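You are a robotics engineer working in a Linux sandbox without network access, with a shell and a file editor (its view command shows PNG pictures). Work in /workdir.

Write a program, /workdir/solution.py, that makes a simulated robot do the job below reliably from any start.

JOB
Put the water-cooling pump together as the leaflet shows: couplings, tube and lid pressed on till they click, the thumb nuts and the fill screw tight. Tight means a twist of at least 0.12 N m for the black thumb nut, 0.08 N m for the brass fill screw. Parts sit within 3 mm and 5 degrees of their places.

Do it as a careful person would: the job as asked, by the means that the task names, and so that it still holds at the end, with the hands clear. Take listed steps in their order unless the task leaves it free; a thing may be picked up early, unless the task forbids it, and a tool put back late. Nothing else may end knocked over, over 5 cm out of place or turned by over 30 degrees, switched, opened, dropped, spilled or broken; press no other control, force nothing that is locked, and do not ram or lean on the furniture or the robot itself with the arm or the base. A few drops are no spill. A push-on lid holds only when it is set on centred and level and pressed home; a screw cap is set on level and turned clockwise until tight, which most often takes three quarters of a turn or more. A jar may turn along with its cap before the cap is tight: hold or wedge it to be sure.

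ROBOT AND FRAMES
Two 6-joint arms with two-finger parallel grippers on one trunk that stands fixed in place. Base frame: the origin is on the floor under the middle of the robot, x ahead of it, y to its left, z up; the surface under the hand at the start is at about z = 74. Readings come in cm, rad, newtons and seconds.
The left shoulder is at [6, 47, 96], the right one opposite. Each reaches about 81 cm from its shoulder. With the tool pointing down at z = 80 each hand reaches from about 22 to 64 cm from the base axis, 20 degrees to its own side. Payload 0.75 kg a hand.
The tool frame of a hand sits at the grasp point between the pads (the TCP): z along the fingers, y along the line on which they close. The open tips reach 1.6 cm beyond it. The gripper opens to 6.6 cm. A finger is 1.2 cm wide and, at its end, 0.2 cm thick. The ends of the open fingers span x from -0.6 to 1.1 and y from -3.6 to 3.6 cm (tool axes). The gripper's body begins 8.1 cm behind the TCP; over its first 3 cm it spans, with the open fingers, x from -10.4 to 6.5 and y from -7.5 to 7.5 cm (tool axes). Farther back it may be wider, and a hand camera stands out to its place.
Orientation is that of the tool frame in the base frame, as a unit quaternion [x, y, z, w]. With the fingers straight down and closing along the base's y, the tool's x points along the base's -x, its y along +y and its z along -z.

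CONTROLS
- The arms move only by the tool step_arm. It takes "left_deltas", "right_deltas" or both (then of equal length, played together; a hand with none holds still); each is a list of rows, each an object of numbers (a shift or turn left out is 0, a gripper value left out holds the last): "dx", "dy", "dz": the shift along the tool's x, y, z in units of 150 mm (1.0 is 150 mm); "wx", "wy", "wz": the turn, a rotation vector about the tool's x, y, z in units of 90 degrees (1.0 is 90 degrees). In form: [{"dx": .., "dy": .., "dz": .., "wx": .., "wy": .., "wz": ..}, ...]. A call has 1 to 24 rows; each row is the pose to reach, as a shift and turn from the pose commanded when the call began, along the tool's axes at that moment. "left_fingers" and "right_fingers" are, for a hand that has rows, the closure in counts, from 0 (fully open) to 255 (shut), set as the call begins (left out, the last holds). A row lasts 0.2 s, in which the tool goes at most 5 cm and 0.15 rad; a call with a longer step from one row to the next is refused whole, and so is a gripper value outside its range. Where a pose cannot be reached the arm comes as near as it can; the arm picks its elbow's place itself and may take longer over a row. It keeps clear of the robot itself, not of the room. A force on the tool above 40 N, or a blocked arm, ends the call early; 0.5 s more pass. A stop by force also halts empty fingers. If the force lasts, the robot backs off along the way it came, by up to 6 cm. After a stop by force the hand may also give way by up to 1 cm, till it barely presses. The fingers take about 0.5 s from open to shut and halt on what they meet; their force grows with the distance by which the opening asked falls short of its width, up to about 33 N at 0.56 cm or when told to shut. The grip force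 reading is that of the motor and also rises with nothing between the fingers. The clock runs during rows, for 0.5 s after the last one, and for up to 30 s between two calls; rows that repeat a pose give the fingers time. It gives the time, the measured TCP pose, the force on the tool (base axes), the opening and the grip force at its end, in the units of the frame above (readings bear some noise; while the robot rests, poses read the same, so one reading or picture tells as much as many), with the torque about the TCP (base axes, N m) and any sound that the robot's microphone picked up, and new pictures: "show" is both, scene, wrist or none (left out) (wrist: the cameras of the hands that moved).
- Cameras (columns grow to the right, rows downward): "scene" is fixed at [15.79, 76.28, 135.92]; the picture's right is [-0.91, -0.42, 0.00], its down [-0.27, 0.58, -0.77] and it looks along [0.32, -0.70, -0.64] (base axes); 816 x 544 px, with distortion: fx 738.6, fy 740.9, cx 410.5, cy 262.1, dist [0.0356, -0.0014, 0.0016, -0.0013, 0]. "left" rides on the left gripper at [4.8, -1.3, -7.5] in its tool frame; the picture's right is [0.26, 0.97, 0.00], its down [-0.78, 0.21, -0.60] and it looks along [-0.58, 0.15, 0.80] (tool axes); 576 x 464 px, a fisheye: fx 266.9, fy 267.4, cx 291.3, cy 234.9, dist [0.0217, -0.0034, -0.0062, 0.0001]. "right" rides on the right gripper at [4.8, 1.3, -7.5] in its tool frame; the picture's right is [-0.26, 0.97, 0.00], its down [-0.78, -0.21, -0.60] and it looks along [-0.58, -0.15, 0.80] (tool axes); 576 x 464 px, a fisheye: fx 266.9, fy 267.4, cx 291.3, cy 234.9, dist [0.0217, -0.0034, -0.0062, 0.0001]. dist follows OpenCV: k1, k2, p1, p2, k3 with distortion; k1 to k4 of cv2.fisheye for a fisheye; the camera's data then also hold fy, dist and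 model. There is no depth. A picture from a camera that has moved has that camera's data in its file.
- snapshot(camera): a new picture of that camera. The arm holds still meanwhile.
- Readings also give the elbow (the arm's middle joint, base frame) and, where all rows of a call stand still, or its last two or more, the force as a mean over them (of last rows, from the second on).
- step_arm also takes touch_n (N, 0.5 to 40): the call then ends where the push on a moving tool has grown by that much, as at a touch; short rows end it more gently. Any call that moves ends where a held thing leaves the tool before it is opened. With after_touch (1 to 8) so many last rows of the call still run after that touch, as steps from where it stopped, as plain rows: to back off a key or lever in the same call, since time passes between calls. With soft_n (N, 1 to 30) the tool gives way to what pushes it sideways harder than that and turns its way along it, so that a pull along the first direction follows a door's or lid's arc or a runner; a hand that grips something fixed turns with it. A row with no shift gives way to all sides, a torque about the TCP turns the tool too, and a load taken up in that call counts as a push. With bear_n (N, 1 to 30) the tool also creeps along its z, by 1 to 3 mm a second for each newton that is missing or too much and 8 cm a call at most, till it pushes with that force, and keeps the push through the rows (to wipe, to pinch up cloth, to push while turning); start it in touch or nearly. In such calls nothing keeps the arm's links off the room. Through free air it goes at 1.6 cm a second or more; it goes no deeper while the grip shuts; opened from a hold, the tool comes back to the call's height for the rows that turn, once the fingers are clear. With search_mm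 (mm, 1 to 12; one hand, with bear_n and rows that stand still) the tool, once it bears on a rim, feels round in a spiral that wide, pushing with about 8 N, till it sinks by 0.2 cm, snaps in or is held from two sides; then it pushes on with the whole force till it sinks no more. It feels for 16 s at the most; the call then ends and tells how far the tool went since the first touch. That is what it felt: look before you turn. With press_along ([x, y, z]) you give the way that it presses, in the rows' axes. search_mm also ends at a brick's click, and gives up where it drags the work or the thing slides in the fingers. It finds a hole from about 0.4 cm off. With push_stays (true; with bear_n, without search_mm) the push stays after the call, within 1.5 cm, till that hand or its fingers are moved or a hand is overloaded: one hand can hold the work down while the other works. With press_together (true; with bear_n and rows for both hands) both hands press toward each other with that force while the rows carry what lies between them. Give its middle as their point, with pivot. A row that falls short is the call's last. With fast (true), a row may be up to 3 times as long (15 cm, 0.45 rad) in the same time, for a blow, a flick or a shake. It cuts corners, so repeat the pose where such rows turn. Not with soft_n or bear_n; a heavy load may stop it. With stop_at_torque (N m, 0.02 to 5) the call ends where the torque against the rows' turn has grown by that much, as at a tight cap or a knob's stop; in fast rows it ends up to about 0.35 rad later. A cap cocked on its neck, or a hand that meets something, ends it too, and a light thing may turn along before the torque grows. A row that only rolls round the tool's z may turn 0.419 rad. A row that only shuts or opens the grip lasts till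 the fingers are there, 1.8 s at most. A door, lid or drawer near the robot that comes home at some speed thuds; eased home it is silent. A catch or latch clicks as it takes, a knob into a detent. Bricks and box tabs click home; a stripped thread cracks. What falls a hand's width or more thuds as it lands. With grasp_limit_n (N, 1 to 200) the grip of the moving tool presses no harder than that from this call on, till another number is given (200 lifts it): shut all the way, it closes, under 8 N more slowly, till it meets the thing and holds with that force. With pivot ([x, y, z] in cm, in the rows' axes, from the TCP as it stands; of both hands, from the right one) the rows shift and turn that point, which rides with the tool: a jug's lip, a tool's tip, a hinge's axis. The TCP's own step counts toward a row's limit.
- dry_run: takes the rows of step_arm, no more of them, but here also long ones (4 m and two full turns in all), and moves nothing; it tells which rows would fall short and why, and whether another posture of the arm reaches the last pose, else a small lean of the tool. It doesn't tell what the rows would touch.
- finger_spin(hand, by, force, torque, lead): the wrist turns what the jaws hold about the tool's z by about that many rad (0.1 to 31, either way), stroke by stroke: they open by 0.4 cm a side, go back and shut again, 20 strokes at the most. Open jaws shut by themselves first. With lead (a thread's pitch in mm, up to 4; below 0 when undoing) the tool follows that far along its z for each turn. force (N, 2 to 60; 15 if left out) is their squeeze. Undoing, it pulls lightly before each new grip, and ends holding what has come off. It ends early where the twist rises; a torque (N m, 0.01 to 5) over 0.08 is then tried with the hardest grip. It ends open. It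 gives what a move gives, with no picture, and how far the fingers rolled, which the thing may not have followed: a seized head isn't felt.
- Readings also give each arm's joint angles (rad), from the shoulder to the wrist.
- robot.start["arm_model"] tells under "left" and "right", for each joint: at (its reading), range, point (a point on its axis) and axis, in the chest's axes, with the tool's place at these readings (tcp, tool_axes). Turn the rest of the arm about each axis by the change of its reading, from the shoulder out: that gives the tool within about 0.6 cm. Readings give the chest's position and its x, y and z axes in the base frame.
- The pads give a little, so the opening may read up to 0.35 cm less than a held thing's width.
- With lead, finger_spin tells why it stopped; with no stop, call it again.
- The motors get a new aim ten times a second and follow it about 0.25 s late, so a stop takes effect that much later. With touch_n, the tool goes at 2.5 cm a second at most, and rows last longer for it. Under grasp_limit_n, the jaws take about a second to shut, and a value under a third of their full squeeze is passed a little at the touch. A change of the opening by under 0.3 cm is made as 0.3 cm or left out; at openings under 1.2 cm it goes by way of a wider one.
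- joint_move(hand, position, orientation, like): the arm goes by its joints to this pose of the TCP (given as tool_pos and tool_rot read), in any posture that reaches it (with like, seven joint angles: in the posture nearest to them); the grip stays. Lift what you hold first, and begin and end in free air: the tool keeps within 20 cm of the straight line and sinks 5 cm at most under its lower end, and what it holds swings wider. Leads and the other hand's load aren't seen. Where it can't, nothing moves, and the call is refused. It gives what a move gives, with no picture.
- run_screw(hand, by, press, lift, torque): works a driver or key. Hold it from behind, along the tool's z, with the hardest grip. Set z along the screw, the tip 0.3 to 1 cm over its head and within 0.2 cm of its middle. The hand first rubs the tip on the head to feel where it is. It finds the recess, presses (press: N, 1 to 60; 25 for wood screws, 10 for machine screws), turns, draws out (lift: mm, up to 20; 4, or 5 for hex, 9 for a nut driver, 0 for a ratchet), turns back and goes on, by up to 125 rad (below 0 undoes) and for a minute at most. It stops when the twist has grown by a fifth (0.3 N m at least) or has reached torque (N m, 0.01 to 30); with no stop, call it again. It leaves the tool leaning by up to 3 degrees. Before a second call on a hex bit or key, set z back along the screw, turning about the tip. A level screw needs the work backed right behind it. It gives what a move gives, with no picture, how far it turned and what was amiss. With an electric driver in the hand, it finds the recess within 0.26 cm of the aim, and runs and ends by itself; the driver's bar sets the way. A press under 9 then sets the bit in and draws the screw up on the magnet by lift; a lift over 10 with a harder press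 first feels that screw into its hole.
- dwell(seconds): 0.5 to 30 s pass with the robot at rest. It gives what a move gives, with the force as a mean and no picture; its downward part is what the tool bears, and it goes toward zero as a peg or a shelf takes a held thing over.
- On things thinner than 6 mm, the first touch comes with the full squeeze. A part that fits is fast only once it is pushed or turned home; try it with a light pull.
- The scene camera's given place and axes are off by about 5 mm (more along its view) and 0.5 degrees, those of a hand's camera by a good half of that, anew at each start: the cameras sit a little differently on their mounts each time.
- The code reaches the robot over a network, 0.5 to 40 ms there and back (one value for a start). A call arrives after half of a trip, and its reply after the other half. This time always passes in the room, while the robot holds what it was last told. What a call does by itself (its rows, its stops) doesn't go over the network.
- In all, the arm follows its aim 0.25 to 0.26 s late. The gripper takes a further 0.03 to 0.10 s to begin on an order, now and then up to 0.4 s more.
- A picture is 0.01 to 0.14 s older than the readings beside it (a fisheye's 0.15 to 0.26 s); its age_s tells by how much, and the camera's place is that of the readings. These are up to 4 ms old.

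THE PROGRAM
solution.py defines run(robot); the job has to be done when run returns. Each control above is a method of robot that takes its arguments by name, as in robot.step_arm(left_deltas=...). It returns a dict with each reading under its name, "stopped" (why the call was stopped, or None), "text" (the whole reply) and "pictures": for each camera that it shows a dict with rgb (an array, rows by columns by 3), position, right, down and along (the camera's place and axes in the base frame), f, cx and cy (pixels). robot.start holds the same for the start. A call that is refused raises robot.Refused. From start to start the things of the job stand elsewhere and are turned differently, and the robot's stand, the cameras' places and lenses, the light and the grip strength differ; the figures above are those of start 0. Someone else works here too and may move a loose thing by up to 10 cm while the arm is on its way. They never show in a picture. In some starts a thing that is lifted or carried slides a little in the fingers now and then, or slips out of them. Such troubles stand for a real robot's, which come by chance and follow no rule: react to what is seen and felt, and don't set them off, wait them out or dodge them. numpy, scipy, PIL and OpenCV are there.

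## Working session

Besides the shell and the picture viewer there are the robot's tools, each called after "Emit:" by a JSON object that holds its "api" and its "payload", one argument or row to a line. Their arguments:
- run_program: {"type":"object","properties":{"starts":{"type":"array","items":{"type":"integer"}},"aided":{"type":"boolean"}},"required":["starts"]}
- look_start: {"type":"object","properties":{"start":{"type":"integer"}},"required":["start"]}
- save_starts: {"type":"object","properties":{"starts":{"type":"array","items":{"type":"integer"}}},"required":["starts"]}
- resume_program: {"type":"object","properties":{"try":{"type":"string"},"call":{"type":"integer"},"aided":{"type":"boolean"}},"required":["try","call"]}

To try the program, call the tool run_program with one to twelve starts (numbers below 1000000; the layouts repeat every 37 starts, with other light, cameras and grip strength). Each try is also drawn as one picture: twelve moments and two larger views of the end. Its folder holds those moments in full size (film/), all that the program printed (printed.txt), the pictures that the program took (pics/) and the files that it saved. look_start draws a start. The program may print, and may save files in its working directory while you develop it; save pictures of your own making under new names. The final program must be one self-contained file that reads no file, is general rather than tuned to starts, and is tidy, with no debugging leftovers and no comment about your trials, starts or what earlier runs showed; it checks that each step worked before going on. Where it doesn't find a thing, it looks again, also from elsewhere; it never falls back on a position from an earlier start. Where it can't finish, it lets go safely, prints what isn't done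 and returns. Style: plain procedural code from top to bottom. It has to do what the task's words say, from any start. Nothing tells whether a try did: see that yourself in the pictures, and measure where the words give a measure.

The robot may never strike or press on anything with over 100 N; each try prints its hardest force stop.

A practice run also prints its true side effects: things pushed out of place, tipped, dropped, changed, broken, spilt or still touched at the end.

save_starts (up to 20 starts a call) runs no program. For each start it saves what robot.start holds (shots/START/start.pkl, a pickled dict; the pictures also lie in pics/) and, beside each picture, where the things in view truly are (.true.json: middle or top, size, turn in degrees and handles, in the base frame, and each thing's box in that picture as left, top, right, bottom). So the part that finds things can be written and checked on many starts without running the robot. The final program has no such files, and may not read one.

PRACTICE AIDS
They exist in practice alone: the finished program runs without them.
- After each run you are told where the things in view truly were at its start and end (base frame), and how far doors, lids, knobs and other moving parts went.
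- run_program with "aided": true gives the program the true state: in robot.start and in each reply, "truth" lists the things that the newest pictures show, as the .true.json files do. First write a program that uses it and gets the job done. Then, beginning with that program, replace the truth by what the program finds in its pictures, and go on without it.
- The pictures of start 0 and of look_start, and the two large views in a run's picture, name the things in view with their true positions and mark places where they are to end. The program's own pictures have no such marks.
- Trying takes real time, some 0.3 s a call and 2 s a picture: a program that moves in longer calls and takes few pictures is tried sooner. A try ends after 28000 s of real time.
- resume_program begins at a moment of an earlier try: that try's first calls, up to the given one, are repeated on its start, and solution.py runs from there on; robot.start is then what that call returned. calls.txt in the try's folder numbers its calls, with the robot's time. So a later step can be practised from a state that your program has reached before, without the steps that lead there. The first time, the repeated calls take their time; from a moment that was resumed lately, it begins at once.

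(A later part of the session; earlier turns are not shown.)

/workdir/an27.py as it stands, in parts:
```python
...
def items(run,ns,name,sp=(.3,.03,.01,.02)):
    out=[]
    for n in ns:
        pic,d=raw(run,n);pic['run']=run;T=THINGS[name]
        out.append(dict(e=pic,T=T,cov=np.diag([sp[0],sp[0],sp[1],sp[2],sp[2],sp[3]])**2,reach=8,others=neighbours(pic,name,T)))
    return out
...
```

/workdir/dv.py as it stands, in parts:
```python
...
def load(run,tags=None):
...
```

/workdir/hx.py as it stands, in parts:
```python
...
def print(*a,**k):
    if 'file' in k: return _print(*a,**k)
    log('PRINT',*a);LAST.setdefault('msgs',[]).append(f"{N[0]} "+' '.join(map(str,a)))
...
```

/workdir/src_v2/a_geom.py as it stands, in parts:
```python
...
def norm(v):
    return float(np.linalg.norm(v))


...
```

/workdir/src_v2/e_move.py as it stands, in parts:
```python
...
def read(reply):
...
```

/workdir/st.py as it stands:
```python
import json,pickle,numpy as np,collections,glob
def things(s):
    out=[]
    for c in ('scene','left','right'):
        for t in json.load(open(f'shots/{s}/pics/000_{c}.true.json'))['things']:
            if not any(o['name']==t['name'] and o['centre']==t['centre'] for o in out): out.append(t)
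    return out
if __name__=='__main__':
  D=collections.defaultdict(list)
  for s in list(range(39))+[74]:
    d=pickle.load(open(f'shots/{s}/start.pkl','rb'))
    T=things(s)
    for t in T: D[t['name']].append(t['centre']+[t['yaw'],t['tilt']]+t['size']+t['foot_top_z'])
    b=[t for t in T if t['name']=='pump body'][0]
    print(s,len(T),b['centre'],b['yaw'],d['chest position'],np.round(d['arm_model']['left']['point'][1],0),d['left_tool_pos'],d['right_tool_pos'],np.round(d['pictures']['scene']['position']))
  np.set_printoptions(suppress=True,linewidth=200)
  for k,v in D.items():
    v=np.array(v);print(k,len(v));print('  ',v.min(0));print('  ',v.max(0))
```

```bash
cd /workdir && for s in 1 3 8 10 12 27; do echo "--- $s"; grep -E "PRINT|  >|rival|relay|=====" runs/041_start$s/log.txt | cut -c1-210 | awk '!/heard: snap/' | head -32; done
```

```text
--- 1
  44 ===== impeller t 99.0 cpu 28.76
  77 ===== ring t 175.8 cpu 30.21
 103 ===== top t 220.5 cpu 31.01
 110 PRINT top: the top is not where it was
 112 ===== top t 241.0 cpu 31.24
 122 PRINT top: the top can't be grasped
 124 ===== top t 268.7 cpu 33.12
 124 PRINT top: the top can't be grasped
 126 ===== top t 272.1 cpu 33.26
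 126 PRINT top: the top can't be grasped
 128 ===== top t 275.5 cpu 33.4
 128 PRINT top: the top can't be grasped
 129 ===== top t 277.1 cpu 33.54
 129 PRINT top: the top can't be grasped
 132 PRINT Not done: top, nut 1, nut 2, nut 3, nut 4, coupling 1, coupling 2, strainer, tube, lid, screw
--- 3
  44 ===== impeller t 98.2 cpu 33.83
  64 relay impeller right [37.47  9.72 76.76] 20 0 [47. -8. 74.]
 115 ===== ring t 231.7 cpu 36.11
 116 relay ring left [38.7  22.49 77.01] 0 0 [31. 12. 74.]
 140 relay ring right [28.96 12.28 76.31] 20 0 [47. -8. 74.]
 151 PRINT ring: the ring is not in the fingers as it should be
 153 ===== ring t 307.6 cpu 37.16
 163 relay ring right [32.46 10.22 76.31] 20 0 [47. -8. 74.]
 175 PRINT ring: the ring is not in the fingers as it should be
 177 ===== ring t 356.6 cpu 38.24
 188 relay ring right [28.24 13.46 76.31] 20 0 [47. -8. 74.]
 199 PRINT ring: the ring is not in the fingers as it should be
 201 ===== ring t 404.7 cpu 39.3
 211 relay ring right [30.7  10.25 76.31] 20 0 [47. -8. 74.]
 224 PRINT ring: the ring is not in the fingers as it should be
 226 ===== ring t 453.7 cpu 40.31
 240 relay ring right [32.43 11.72 76.31] 20 0 [47. -8. 74.]
 252 PRINT ring: the ring is not in the fingers as it should be
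 254 ===== ring t 505.4 cpu 41.42
 268 relay ring left [28.51 11.11 75.68] 0 0 [45.  4. 74.]
 281 PRINT ring: the ring is not in the fingers as it should be
 285 PRINT Not done: ring, top, nut 1, nut 2, nut 3, nut 4, coupling 1, coupling 2, strainer, tube, lid, screw
--- 8
  44 ===== impeller t 97.6 cpu 32.15
  46 relay tube right [31.58 -3.98 76.81] 0 0 [ 53.22 -41.6   76.43]
 109   > ['stopped in row 24 (right hand): the held thing left the tool; the commanded pose is now the measured one']
 109 PRINT impeller: stopped in row 24 (right hand): the held thing left the tool; the commanded pose is now the measured one
 111 ===== impeller t 248.8 cpu 35.68
 213 PRINT impeller: the impeller is nowhere to be seen
 215 ===== impeller t 515.1 cpu 43.6
 316 PRINT impeller: the impeller is nowhere to be seen
 318 ===== impeller t 780.8 cpu 51.86
 419 PRINT impeller: the impeller is nowhere to be seen
 421 ===== impeller t 1048.7 cpu 62.48
 522 PRINT impeller: the impeller is nowhere to be seen
 524 ===== impeller t 1317.6 cpu 73.24
 625 PRINT impeller: the impeller is nowhere to be seen
 629 PRINT Not done: impeller, ring, top, nut 1, nut 2, nut 3, nut 4, coupling 1, coupling 2, strainer, tube, lid, screw
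--- 10
  44 ===== impeller t 98.5 cpu 29.72
  67 relay impeller right [ 29.09 -10.2   76.7 ] 0 0 [31.  4. 74.]
  72 PRINT impeller: the impeller is not where it was
  74 ===== impeller t 189.1 cpu 32.75
  83 relay impeller right [ 29.58 -15.35  76.7 ] 0 0 [31.  4. 74.]
 134 ===== ring t 284.4 cpu 34.88
 164 ===== top t 326.6 cpu 35.79
 196 ===== nut 1 t 376.5 cpu 36.78
 306 ===== nut 2 t 575.7 cpu 39.34
 307 relay nut 2 right [ 30.57 -19.93  76.05] 0 0 [31.  4. 74.]
 422 PRINT nut 2: the pump is not where it was
 424 ===== nut 2 t 811.3 cpu 43.14
 429 PRINT nut 2: the nut 2 is not where it was
 431 ===== nut 2 t 825.2 cpu 43.45
 502 PRINT nut 2: the nut 2 is nowhere to be seen
 504 ===== nut 2 t 1000.0 cpu 57.07
 573 PRINT nut 2: the nut 2 is nowhere to be seen
 575 ===== nut 2 t 1172.2 cpu 66.11
 644 PRINT nut 2: the nut 2 is nowhere to be seen
 646 ===== nut 2 t 1346.7 cpu 76.56
 715 PRINT nut 2: the nut 2 is nowhere to be seen
 719 PRINT Not done: nut 2, nut 3, nut 4, coupling 1, coupling 2, strainer, tube, lid, screw
--- 12
  44 ===== impeller t 98.9 cpu 29.76
  46 relay screw left [36.02 11.15 76.6 ] 0 0 [49. 44. 74.]
 104   > ['stopped in row 6 (left hand): the held thing left the tool; the commanded pose is now the measured one']
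 104 PRINT impeller: stopped in row 6 (left hand): the held thing left the tool; the commanded pose is now the measured one
 106 ===== impeller t 230.5 cpu 35.16
 144 ===== ring t 286.8 cpu 36.75
 176 ===== top t 330.7 cpu 37.66
 190 rival 0.77 [ 0.    0.01 -0.06 -0.    0.    0.  ]
 219 ===== nut 1 t 388.4 cpu 39.27
 220 relay nut 1 right [ 33.91 -26.21  76.05] 0 0 [31.  6. 74.]
 269 rival 0.78 [-0.03  0.04  0.1   0.    0.05 -0.  ]
 281 rival 0.81 [-0.01  0.03  0.04  0.    0.03 -0.  ]
 357   > ['stopped in row 11 (left hand): the held thing left the tool; the commanded pose is now the measured one']
 362 PRINT nut 1: the pump is not where it was
 364 ===== nut 1 t 676.3 cpu 42.87
 371 PRINT nut 1: the nut 1 is not where it was
 373 ===== nut 1 t 699.4 cpu 43.24
 459 PRINT nut 1: the nut 1 is nowhere to be seen
 461 ===== nut 1 t 936.4 cpu 63.03
 550 PRINT nut 1: the nut 1 is nowhere to be seen
 552 ===== nut 1 t 1175.6 cpu 79.41
 640 PRINT nut 1: the nut 1 is nowhere to be seen
 642 ===== nut 1 t 1409.5 cpu 92.69
 730 PRINT nut 1: the nut 1 is nowhere to be seen
 734 PRINT Not done: nut 1, nut 2, nut 3, nut 4, coupling 1, coupling 2, strainer, tube, lid, screw
--- 27
  44 ===== impeller t 98.1 cpu 30.2
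  46 relay impeller left [31.75  5.5  76.7 ] 0 0 [39. 28. 74.]
  72 relay nut 1 right [32.19 -1.61 76.05] 0 0 [ 49. -40.  74.]
 149 ===== ring t 302.4 cpu 37.75
 173 ===== top t 339.2 cpu 38.51
 220 ===== nut 1 t 402.1 cpu 39.8
 251 rival 0.87 [-0.1  -0.03  0.07 -0.    0.05  0.  ]
 334 ===== nut 2 t 609.5 cpu 42.67
 448 ===== nut 3 t 827.9 cpu 46.36
 581 ===== nut 4 t 1073.6 cpu 50.47
 594 rival 0.98 [-0.13 -0.04  0.04 -0.    0.07  0.  ]
 619 PRINT nut 4: the nut 4 sits askew in the fingers
 621 ===== nut 4 t 1141.3 cpu 52.05
 717 ===== coupling 1 t 1329.4 cpu 54.8
 718 relay coupling 1 left [26.16  9.11 75.61] -34 0 [35.  2. 74.]
 738 rival 0.75 [ 0.07  0.04 -0.09  0.    0.08 -0.01]
 762 rival 0.75 [-0.04 -0.02  0.07 -0.01  0.02  0.  ]
 785 ===== coupling 2 t 1444.4 cpu 56.9
 786 relay coupling 2 right [ 46.34 -18.27  76.01] 0 0 [ 48.07 -28.61  74.85]
 799 rival 0.73 [ 0.   -0.04 -0.1   0.   -0.03 -0.  ]
 809 relay coupling 2 right [ 46.38 -30.67  75.63] -34 0 [ 47. -30.  74.]
 823 rival 0.71 [-0.04 -0.02 -0.05 -0.    0.05  0.01]
 843 rival 0.64 [-0.08 -0.01  0.12 -0.01 -0.01  0.  ]
 848 rival 0.76 [ 0.   -0.03  0.24 -0.    0.03  0.  ]
 856 rival 0.76 [ 0.02  0.    0.17 -0.01  0.03  0.  ]
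 860 rival 0.74 [ 0.05  0.    0.14 -0.    0.03  0.  ]
 880 ===== strainer t 1579.5 cpu 60.3
 914 ===== tube t 1625.5 cpu 61.51
 915 relay tube right [ 26.2  -25.98  76.81] 0 0 [ 52.36 -34.99  76.43]
 938 relay tube right [ 48.02 -39.01  76.56] -34 0 [ 49. -38.  74.]
 953 rival 0.65 [-0.07  0.02  0.07 -0.    0.01  0.01]
 976 rival 0.68 [-0.04 -0.02 -0.18 -0.01  0.03  0.01]
```

```bash
cd /workdir && cat > t9.py <<'EOF'
from hx import *
P=__builtins__.print
for run in sys.argv[1:]:
    run=run.split('/')[-1];L,M=pickle.load(open(f'runs/{run}/logs.pkl','rb'));last=None;s=run
    for d in L:
        b=[t for t in d['truth'] or [] if t['name']=='pump body']
        if b:
            v=np.r_[b[0]['centre'][:2],b[0]['yaw']]
            if last is None or norm((v-last)*[1,1,.15])>.4: s+=f" {d['n']}:({v[0]:.1f},{v[1]:.1f},{v[2]:.0f})";last=v
    P(s)
EOF
python t9.py runs/041_start4 runs/041_start5 runs/041_start27; grep -h -o "heard[^']*" runs/04*/log.txt | sort | uniq -c; grep -h "  > " runs/041*/log.txt | sed 's/^ *[0-9]* *> //; s/[0-9.]\+/N/g' | sort | uniq -c | sort -rn | head -20 | cut -c1-260
```

```text
041_start4 3:(45.1,-6.3,11) 95:(35.5,-1.1,-55) 272:(35.7,-1.4,-57) 309:(35.7,-1.8,-59) 364:(32.8,-6.0,-103) 394:(32.5,-6.1,-101) 413:(31.9,-6.3,-97) 421:(31.6,-6.4,-95) 441:(31.1,-6.6,-91) 510:(30.8,-6.9,-91) 518:(30.4,-7.1,-93) 537:(29.9,-7.6,-95) 555:(29.6,-7.9,-96) 564:(29.3,-8.2,-97) 635:(29.0,-8.1,-95) 652:(28.7,-8.0,-93) 671:(28.4,-7.8,-91) 1047:(27.9,-7.6,-87) 1056:(27.5,-7.5,-85) 1064:(27.1,-7.4,-81) 1081:(26.8,-7.3,-79)
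041_start5 3:(51.5,9.5,178) 66:(42.6,9.3,-158) 238:(42.4,9.4,-161) 258:(42.0,9.6,-163) 276:(41.6,9.8,-166) 373:(41.3,10.1,-165) 389:(41.1,10.4,-163) 408:(40.9,10.7,-160) 425:(40.7,10.9,-158) 478:(40.6,11.2,-160) 494:(40.4,11.5,-163) 522:(40.3,11.8,-165) 614:(40.3,12.3,-162) 622:(40.3,12.6,-159) 630:(40.3,12.9,-157) 647:(40.4,13.4,-154) 656:(40.5,13.8,-152) 1166:(40.3,14.1,-150) 1182:(40.3,14.5,-148)
041_start27 3:(43.3,-3.3,-96) 117:(32.5,-4.6,-56) 281:(32.3,-4.9,-58) 297:(32.2,-5.2,-61) 315:(32.0,-5.5,-63) 373:(31.8,-5.7,-61) 382:(31.6,-5.9,-59) 390:(31.3,-6.2,-56) 398:(31.1,-6.4,-54) 407:(30.9,-6.6,-51) 429:(30.6,-7.0,-48) 490:(30.3,-7.2,-51) 507:(30.1,-7.6,-54) 527:(29.9,-7.8,-56) 536:(29.6,-8.1,-59) 661:(28.9,-8.3,-56) 677:(28.2,-8.4,-51) 688:(27.9,-8.5,-48) 706:(27.4,-8.7,-45)
     15 heard: snap
     11 ['heard: snap']
      7 ['stopped in row N (left hand): the held thing left the tool; the commanded pose is now the measured one']
      3 ["right hand out of reach, approached as far as the arm can: row N (row N: the arm would meet the robot's body; short by N cm and N rad)"]
      1 ['stopped in row N (right hand): the held thing left the tool; the commanded pose is now the measured one']
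```

```bash
cd /workdir && grep -E "PRINT|  >|rival|relay|=====" runs/041_start27/log.txt | tail -32 | cut -c1-200; cat pl.py
```

```text
 988 rival 0.72 [ 1.72 -0.03  0.92  0.01  0.43 -0.02]
 992 rival 0.71 [ 1.07  0.04 -1.   -0.    0.4   0.02]
 996 rival 0.74 [ 0.49 -0.02 -1.33  0.    0.41 -0.01]
 997   > ["right hand out of reach, approached as far as the arm can: row 3 (row 3: the arm would meet the robot's body; short by 0.3 cm and 0.105 rad)"]
 998   > ["right hand out of reach, approached as far as the arm can: row 1 (row 1: the arm would meet the robot's body; short by 0.8 cm and 0.105 rad)"]
 999   > ["right hand out of reach, approached as far as the arm can: row 1 (row 1: the arm would meet the robot's body; short by 0.8 cm and 0.105 rad)"]
1000 rival 0.83 [-0.05  0.01 -0.44 -0.    0.15  0.  ]
1006 rival 0.86 [-0.03  0.01 -0.56 -0.    0.17  0.  ]
1017 PRINT tube: the tube sits askew in the fingers
1019 ===== tube t 1822.0 cpu 92.09
1020 relay tube right [ 49.78 -34.69  76.62] -34 0 [ 49. -38.  74.]
1034 rival 0.66 [ 0.01 -0.02 -0.05 -0.    0.01  0.01]
1058 rival 0.66 [-0.09 -0.02 -0.25 -0.    0.04  0.  ]
1063 rival 0.63 [-0.14 -0.01 -0.21  0.01 -0.02  0.  ]
1065 rival 0.66 [-0.16 -0.02 -0.08  0.01 -0.    0.  ]
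1069 rival 0.63 [-0.13 -0.02 -0.17  0.01 -0.01  0.  ]
1073 rival 0.68 [-0.13 -0.01 -0.18  0.01 -0.01  0.  ]
1077 rival 0.68 [-0.13 -0.02 -0.16  0.01 -0.01  0.  ]
1083   > ['heard: snap']
1092 ===== lid t 1922.9 cpu 95.07
1092 PRINT lid: the lid can't be grasped
1094 ===== lid t 1927.4 cpu 95.68
1094 PRINT lid: the lid can't be grasped
1096 ===== lid t 1931.3 cpu 96.3
1096 PRINT lid: the lid can't be grasped
1098 ===== lid t 1935.2 cpu 96.92
1098 PRINT lid: the lid can't be grasped
1100 ===== lid t 1939.1 cpu 97.55
1100 PRINT lid: the lid can't be grasped
1102 ===== lid t 1943.0 cpu 98.17
1102 PRINT lid: the lid can't be grasped
1106 PRINT Not done: lid, screw
from ex import *
import st,sys,dv
def setup(s):
    d=pickle.load(open(f'shots/{s}/start.pkl','rb'));THINGS.clear();MOUNTED.clear()
    for h in HANDS: read_arm_model(d,h)
    L=st.things(s);THINGS.update(from_truth(L));rough_mat(L)
O=[]
def fake():
    dv.arm_gets_there=lambda h,T:True
    dv.note=lambda *a:None
    def take(n,plan): ARM[plan['hand']]['held']=n;STATE['plan']=plan
    def set_down(h,P):
        n=ARM[h]['held'];O.append((n[:3] if n!=STATE['cur'] else '')+'.'+h[0]+('^' if stance(P)>stance(THINGS[n]) else '')+('~' if STATE['plan']['skew'] else '')+('*' if STATE['plan']['hold'] is not MOVING[kind(n)] else ''));THINGS[n]=P;ARM[h]['held']=None
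    def slide_pump(plan): O.append(f" {THINGS['body'][:2,3].round()}->{plan['place'][:2,3]}{plan['hand'][0]}{plan['pitch']} {gap(THINGS['body'],plan['place'])[5]/DEG:.0f}deg");THINGS['body']=plan['place']
    dv.take,dv.set_down,dv.slide_pump=take,set_down,slide_pump
def sim(s,setup=setup):
    setup(s);t0=time.time();O.clear();STATE['cur']='';O.append(f"L{s} ")
    try: dv.place_pump(False)
    except Mishap as e: O.append(str(e))
    O.append(f" c{pump_cost(THINGS['body']):.1f} [{time.time()-t0:.0f}s]")
    for n in SEATS if pump_cost(THINGS['body'])<np.inf else ():
        O.append(' '+n[0]);STATE['cur']=n
        if n not in THINGS: O.append('?');continue
        try: h=dv.bring(n);O.append(h[0].upper());ARM[h]['held']=None;mount(n,SEATS[n])
        except Mishap as e: O.append('FAIL');THINGS.pop(n)
    print(''.join(O),f'{time.time()-t0:.0f}s',flush=True)
if __name__=='__main__':
    fake()
    for s in eval(sys.argv[1]): sim(s)
```

```bash
cd /workdir && cat t5.py && python t5.py 041_start27 tube 960 1020 2>&1 | cut -c1-220
```

```text
from hx import *
P=__builtins__.print
run=sys.argv[1];raw(run,100);L,M=pickle.load(open(f'runs/{run}/logs.pkl','rb'))
name=sys.argv[2];a,b=int(sys.argv[3]),int(sys.argv[4])
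for d in L:
    if a<=d['n']<=b and d['truth']:
        T=d.get('after',d['things']).get(name)
        C=[t for t in d['truth'] if KIND.get(t['name'])==kind(name)]
        if T is None or not C: continue
        t=min(C,key=lambda t:norm(np.array(t['centre'])-middle(name,T)))
        P(d['n'],d['held'],'est',middle(name,T),'tilt %.0f'%(angle_between(T[:3,2],Z)/DEG),'true',t['centre'],t['tilt'],t['yaw'],t['foot_top_z'],'toolpitch %.1f'%(angle_between(d['tool'][:3,2],-Z)/DEG),d['w'])
963 None est [ 49.08 -38.03  78.49] tilt 0 true [49.2, -37.4, 78.5] 0 166.0 [74.0, 83.0] toolpitch 56.8 6.59
968 None est [ 49.14 -37.98  78.55] tilt 0 true [49.2, -37.4, 78.5] 0 166.0 [74.0, 83.0] toolpitch 0.2 6.59
976 tube est [ 49.5  -37.95  81.57] tilt 1 true [49.5, -37.5, 81.6] 0 166.0 [77.0, 86.1] toolpitch 0.1 4.51
981 tube est [25.9  -7.67 91.96] tilt 1 true [25.6, -7.6, 88.2] 2 128.0 [83.6, 92.8] toolpitch 0.8 4.49
984 tube est [26.47 -7.3  91.15] tilt 0 true [26.2, -7.2, 87.4] 2 127.0 [82.8, 92.0] toolpitch 0.6 4.49
988 tube est [28.13 -7.55 86.52] tilt 24 true [27.7, -7.5, 86.2] 23 124.0 [80.9, 91.6] toolpitch 2.9 4.51
992 tube est [27.05 -7.64 86.57] tilt 23 true [26.7, -7.6, 86.3] 23 124.0 [80.9, 91.7] toolpitch 25.1 4.51
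996 tube est [27.   -7.49 86.57] tilt 24 true [26.7, -7.6, 86.3] 23 125.0 [80.9, 91.7] toolpitch 47.9 4.49
1000 tube est [27.14 -7.46 86.64] tilt 22 true [26.7, -7.5, 86.3] 23 124.0 [80.9, 91.7] toolpitch 57.1 4.49
1006 tube est [ 47.26 -35.11  77.08] tilt 93 true [47.2, -34.8, 77.1] 94 127.0 [73.5, 80.6] toolpitch 12.7 4.49
1017 None est [ 48.51 -35.97  76.48] tilt 90 true [48.5, -35.5, 76.4] 91 134.0 [73.2, 79.6] toolpitch 10.6 6.59
```

```bash
cd /workdir && cat > t10.py <<'EOF'
import re,sys,glob,collections,numpy as np
np.set_printoptions(precision=2,suppress=True,linewidth=200)
for tag,pat in (('grip',r'(\d+) grip ([a-z]+)(?: \d)? ([\d.]+) '),('check',r'(\d+) check ([a-z]+)(?: \d)? ([\d.]+) '),('left',r'(\d+) left ([a-z]+)(?: \d)? \[[^]]*\] ([\d.]+) '),('pump',r'(\d+) (pump) ([\d.]+) ')):
    D=collections.defaultdict(list)
    for f in sys.argv[1:]:
        for m in re.finditer(pat,open(f+'/log.txt').read()): D[m[2]].append((float(m[3]),f.split('start')[-1]+':'+m[1]))
    print(tag)
    for k,v in D.items():
        v.sort();print(f'  {k:9s} n={len(v):3d} med={v[len(v)//2][0]:.2f} low:',' '.join(f'{a:.2f}@{b}' for a,b in v[:6]))
EOF
python t10.py runs/041_start*
```

```text
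grip
  impeller  n= 56 med=0.96 low: 0.80@4:133 0.84@3:74 0.85@1:69 0.86@3:77 0.87@27:134 0.90@27:137
  ring      n= 42 med=0.87 low: 0.70@5:120 0.77@5:112 0.78@9:93 0.80@5:116 0.80@9:89 0.81@27:167
  top       n= 49 med=0.83 low: 0.72@5:168 0.75@5:147 0.75@5:152 0.75@5:155 0.75@5:160 0.75@5:164
  nut       n=110 med=0.88 low: 0.72@12:269 0.73@5:211 0.74@12:281 0.75@27:251 0.75@5:351 0.75@5:355
  screw     n= 17 med=0.98 low: 0.69@4:990 0.71@4:992 0.91@5:1166 0.95@12:63 0.97@4:1028 0.97@4:1035
  coupling  n= 48 med=0.79 low: 0.64@27:843 0.64@4:816 0.67@27:823 0.68@4:820 0.69@4:808 0.69@4:812
  strainer  n= 13 med=0.88 low: 0.79@4:857 0.83@5:943 0.83@5:947 0.83@5:955 0.85@27:901 0.86@5:951
  tube      n= 38 med=0.68 low: 0.17@27:984 0.23@27:981 0.51@4:907 0.53@27:1058 0.59@5:1033 0.60@5:1037
  lid       n= 10 med=0.95 low: 0.86@5:1078 0.88@4:964 0.91@4:958 0.91@4:961 0.92@4:954 0.95@5:1075
check
  impeller  n= 23 med=0.99 low: 0.00@4:101 0.01@10:72 0.96@2:69 0.97@8:99 0.98@10:105 0.98@3:89
  ring      n= 18 med=0.99 low: 0.97@11:100 0.98@1:82 0.98@27:153 0.98@3:121 0.98@4:151 0.99@10:139
  top       n=  9 med=0.87 low: 0.10@1:110 0.84@12:181 0.84@27:177 0.87@4:181 0.87@9:107 0.88@10:169
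  body      n= 22 med=0.92 low: 0.81@4:349 0.83@4:364 0.90@8:76 0.91@3:49 0.91@3:63 0.91@4:78
  nut       n= 46 med=0.94 low: 0.05@5:546 0.06@6:272 0.23@10:429 0.41@12:371 0.86@10:340 0.87@12:252
  screw     n=  8 med=0.88 low: 0.75@4:1002 0.79@12:71 0.81@4:983 0.86@5:1143 0.88@5:1125 0.90@5:1149
  coupling  n= 26 med=0.67 low: 0.51@4:721 0.53@5:738 0.54@4:788 0.58@27:832 0.58@5:840 0.60@27:808
  strainer  n=  3 med=0.82 low: 0.79@27:884 0.82@4:844 0.86@5:928
  tube      n= 19 med=0.75 low: 0.47@5:1018 0.50@27:1050 0.52@27:968 0.54@5:1025 0.55@27:1045 0.57@4:899
  lid       n=  4 med=0.84 low: 0.82@5:1069 0.83@4:942 0.84@5:1094 0.89@5:1087
left
  impeller  n= 11 med=0.95 low: 0.91@2:97 0.92@5:94 0.92@9:73 0.94@11:95 0.94@4:146 0.95@1:77
  ring      n= 10 med=0.91 low: 0.73@2:132 0.78@6:116 0.84@11:132 0.90@12:176 0.90@27:173 0.91@5:134
  top       n=  8 med=0.77 low: 0.72@10:196 0.73@27:220 0.74@4:242 0.74@9:138 0.77@12:219 0.77@6:149
  nut       n= 14 med=0.98 low: 0.84@4:471 0.88@10:306 0.91@27:717 0.92@9:274 0.95@4:346 0.95@5:437
  coupling  n=  6 med=0.60 low: 0.53@27:880 0.53@4:840 0.58@5:812 0.60@5:924 0.68@27:785 0.69@4:761
  strainer  n=  3 med=0.91 low: 0.91@27:914 0.91@4:866 0.94@5:964
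  tube      n=  3 med=0.52 low: 0.46@4:937 0.52@5:1062 0.53@27:1092
  lid       n=  2 med=0.96 low: 0.86@4:977 0.96@5:1118
  screw     n=  2 med=0.93 low: 0.82@4:1099 0.93@5:1240
pump
  pump      n=441 med=0.82 low: 0.09@9:389 0.11@12:362 0.12@11:302 0.16@6:265 0.19@9:414 0.34@27:1000
```

```bash
cd /workdir && sed -n '/ 116 relay ring/,$p' runs/041_start3/log.txt | grep -v "seen " | cut -c1-170 | head -60; python t5.py 041_start3 ring 116 290 | cut -c1-200
```

```text
 116 relay ring left [38.7  22.49 77.01] 0 0 [31. 12. 74.]
 121 check ring 0.98 255 [ 0.02  0.12 -0.02 -0.   -0.   -0.07]
 125 took ring 0.36 0.45
 127 grip ring 0.97 [-0.14  0.22 -0.    0.01 -0.02 -0.17] 0.36
 130 grip ring 0.98 [-0.14  0.22 -0.    0.02 -0.01 -0.18] 0.36
 132 down ring [ 0.19 -0.16  0.47 -0.01 -0.01 -0.  ]
 139 check ring 0.99 260 [-0.01  0.03  0.04 -0.    0.    0.04]
 140 relay ring right [28.96 12.28 76.31] 20 0 [47. -8. 74.]
 145 check ring 1.0 270 [-0.17  0.12  0.    0.   -0.    0.  ]
 150 took ring 0.05 1.3
 151 PRINT ring: the ring is not in the fingers as it should be
 153 ===== ring t 307.6 cpu 37.16
 163 relay ring right [32.46 10.22 76.31] 20 0 [47. -8. 74.]
 168 check ring 0.99 268 [-0.04 -0.02 -0.02 -0.    0.    0.  ]
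 174 took ring 0.0 1.3
 175 PRINT ring: the ring is not in the fingers as it should be
 177 ===== ring t 356.6 cpu 38.24
 188 relay ring right [28.24 13.46 76.31] 20 0 [47. -8. 74.]
 192 check ring 1.0 268 [ 0.02 -0.03 -0.02 -0.   -0.    0.  ]
 198 took ring 0.0 1.3
 199 PRINT ring: the ring is not in the fingers as it should be
 201 ===== ring t 404.7 cpu 39.3
 211 relay ring right [30.7  10.25 76.31] 20 0 [47. -8. 74.]
 216 check ring 1.0 268 [ 0.01 -0.01  0.    0.   -0.    0.  ]
 223 took ring 0.0 1.3
 224 PRINT ring: the ring is not in the fingers as it should be
 226 ===== ring t 453.7 cpu 40.31
 240 relay ring right [32.43 11.72 76.31] 20 0 [47. -8. 74.]
 244 check ring 1.0 268 [-0.04  0.04 -0.02  0.   -0.    0.  ]
 251 took ring 0.05 1.3
 252 PRINT ring: the ring is not in the fingers as it should be
 254 ===== ring t 505.4 cpu 41.42
 268 relay ring left [28.51 11.11 75.68] 0 0 [45.  4. 74.]
 274 check ring 1.0 266 [ 0.19 -0.07 -0.   -0.    0.    0.  ]
 280 took ring 0.36 1.3
 281 PRINT ring: the ring is not in the fingers as it should be
 285 PRINT Not done: ring, top, nut 1, nut 2, nut 3, nut 4, coupling 1, coupling 2, strainer, tube, lid, screw
 285 END t 571.5 cpu 42.61
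121 None est [38.42 20.36 75.5 ] tilt 0 true [38.1, 20.2, 75.5] 0 -72.0 [75.3, 75.7] toolpitch 0.2 6.6
127 ring est [38.69 20.71 78.5 ] tilt 1 true [38.3, 20.6, 78.5] 0 -72.0 [78.3, 78.7] toolpitch 0.3 0.36
130 ring est [31.09 11.98 76.14] tilt 0 true [30.6, 12.1, 76.1] 1 -132.0 [75.8, 76.4] toolpitch 1.5 0.36
139 None est [31.18 11.87 74.23] tilt 0 true [30.7, 12.0, 74.2] 0 -133.0 [74.0, 74.4] toolpitch 1.4 6.6
145 None est [31.01 11.99 74.23] tilt 0 true [30.7, 12.0, 74.2] 0 -133.0 [74.0, 74.4] toolpitch 19.6 6.6
168 None est [30.95 11.92 74.17] tilt 0 true [30.7, 12.0, 74.2] 0 -133.0 [74.0, 74.4] toolpitch 19.5 6.6
192 None est [30.3  12.46 74.16] tilt 0 true [30.0, 12.6, 74.2] 0 -126.0 [74.0, 74.4] toolpitch 20.5 6.6
216 None est [30.31 12.47 74.19] tilt 0 true [30.0, 12.6, 74.2] 0 -126.0 [74.0, 74.4] toolpitch 20.1 6.6
244 None est [30.26 12.51 74.16] tilt 0 true [30.0, 12.6, 74.2] 0 -126.0 [74.0, 74.4] toolpitch 20.2 6.6
274 None est [30.5  12.43 74.18] tilt 0 true [30.0, 12.6, 74.2] 0 -126.0 [74.0, 74.4] toolpitch 0.5 6.6
```

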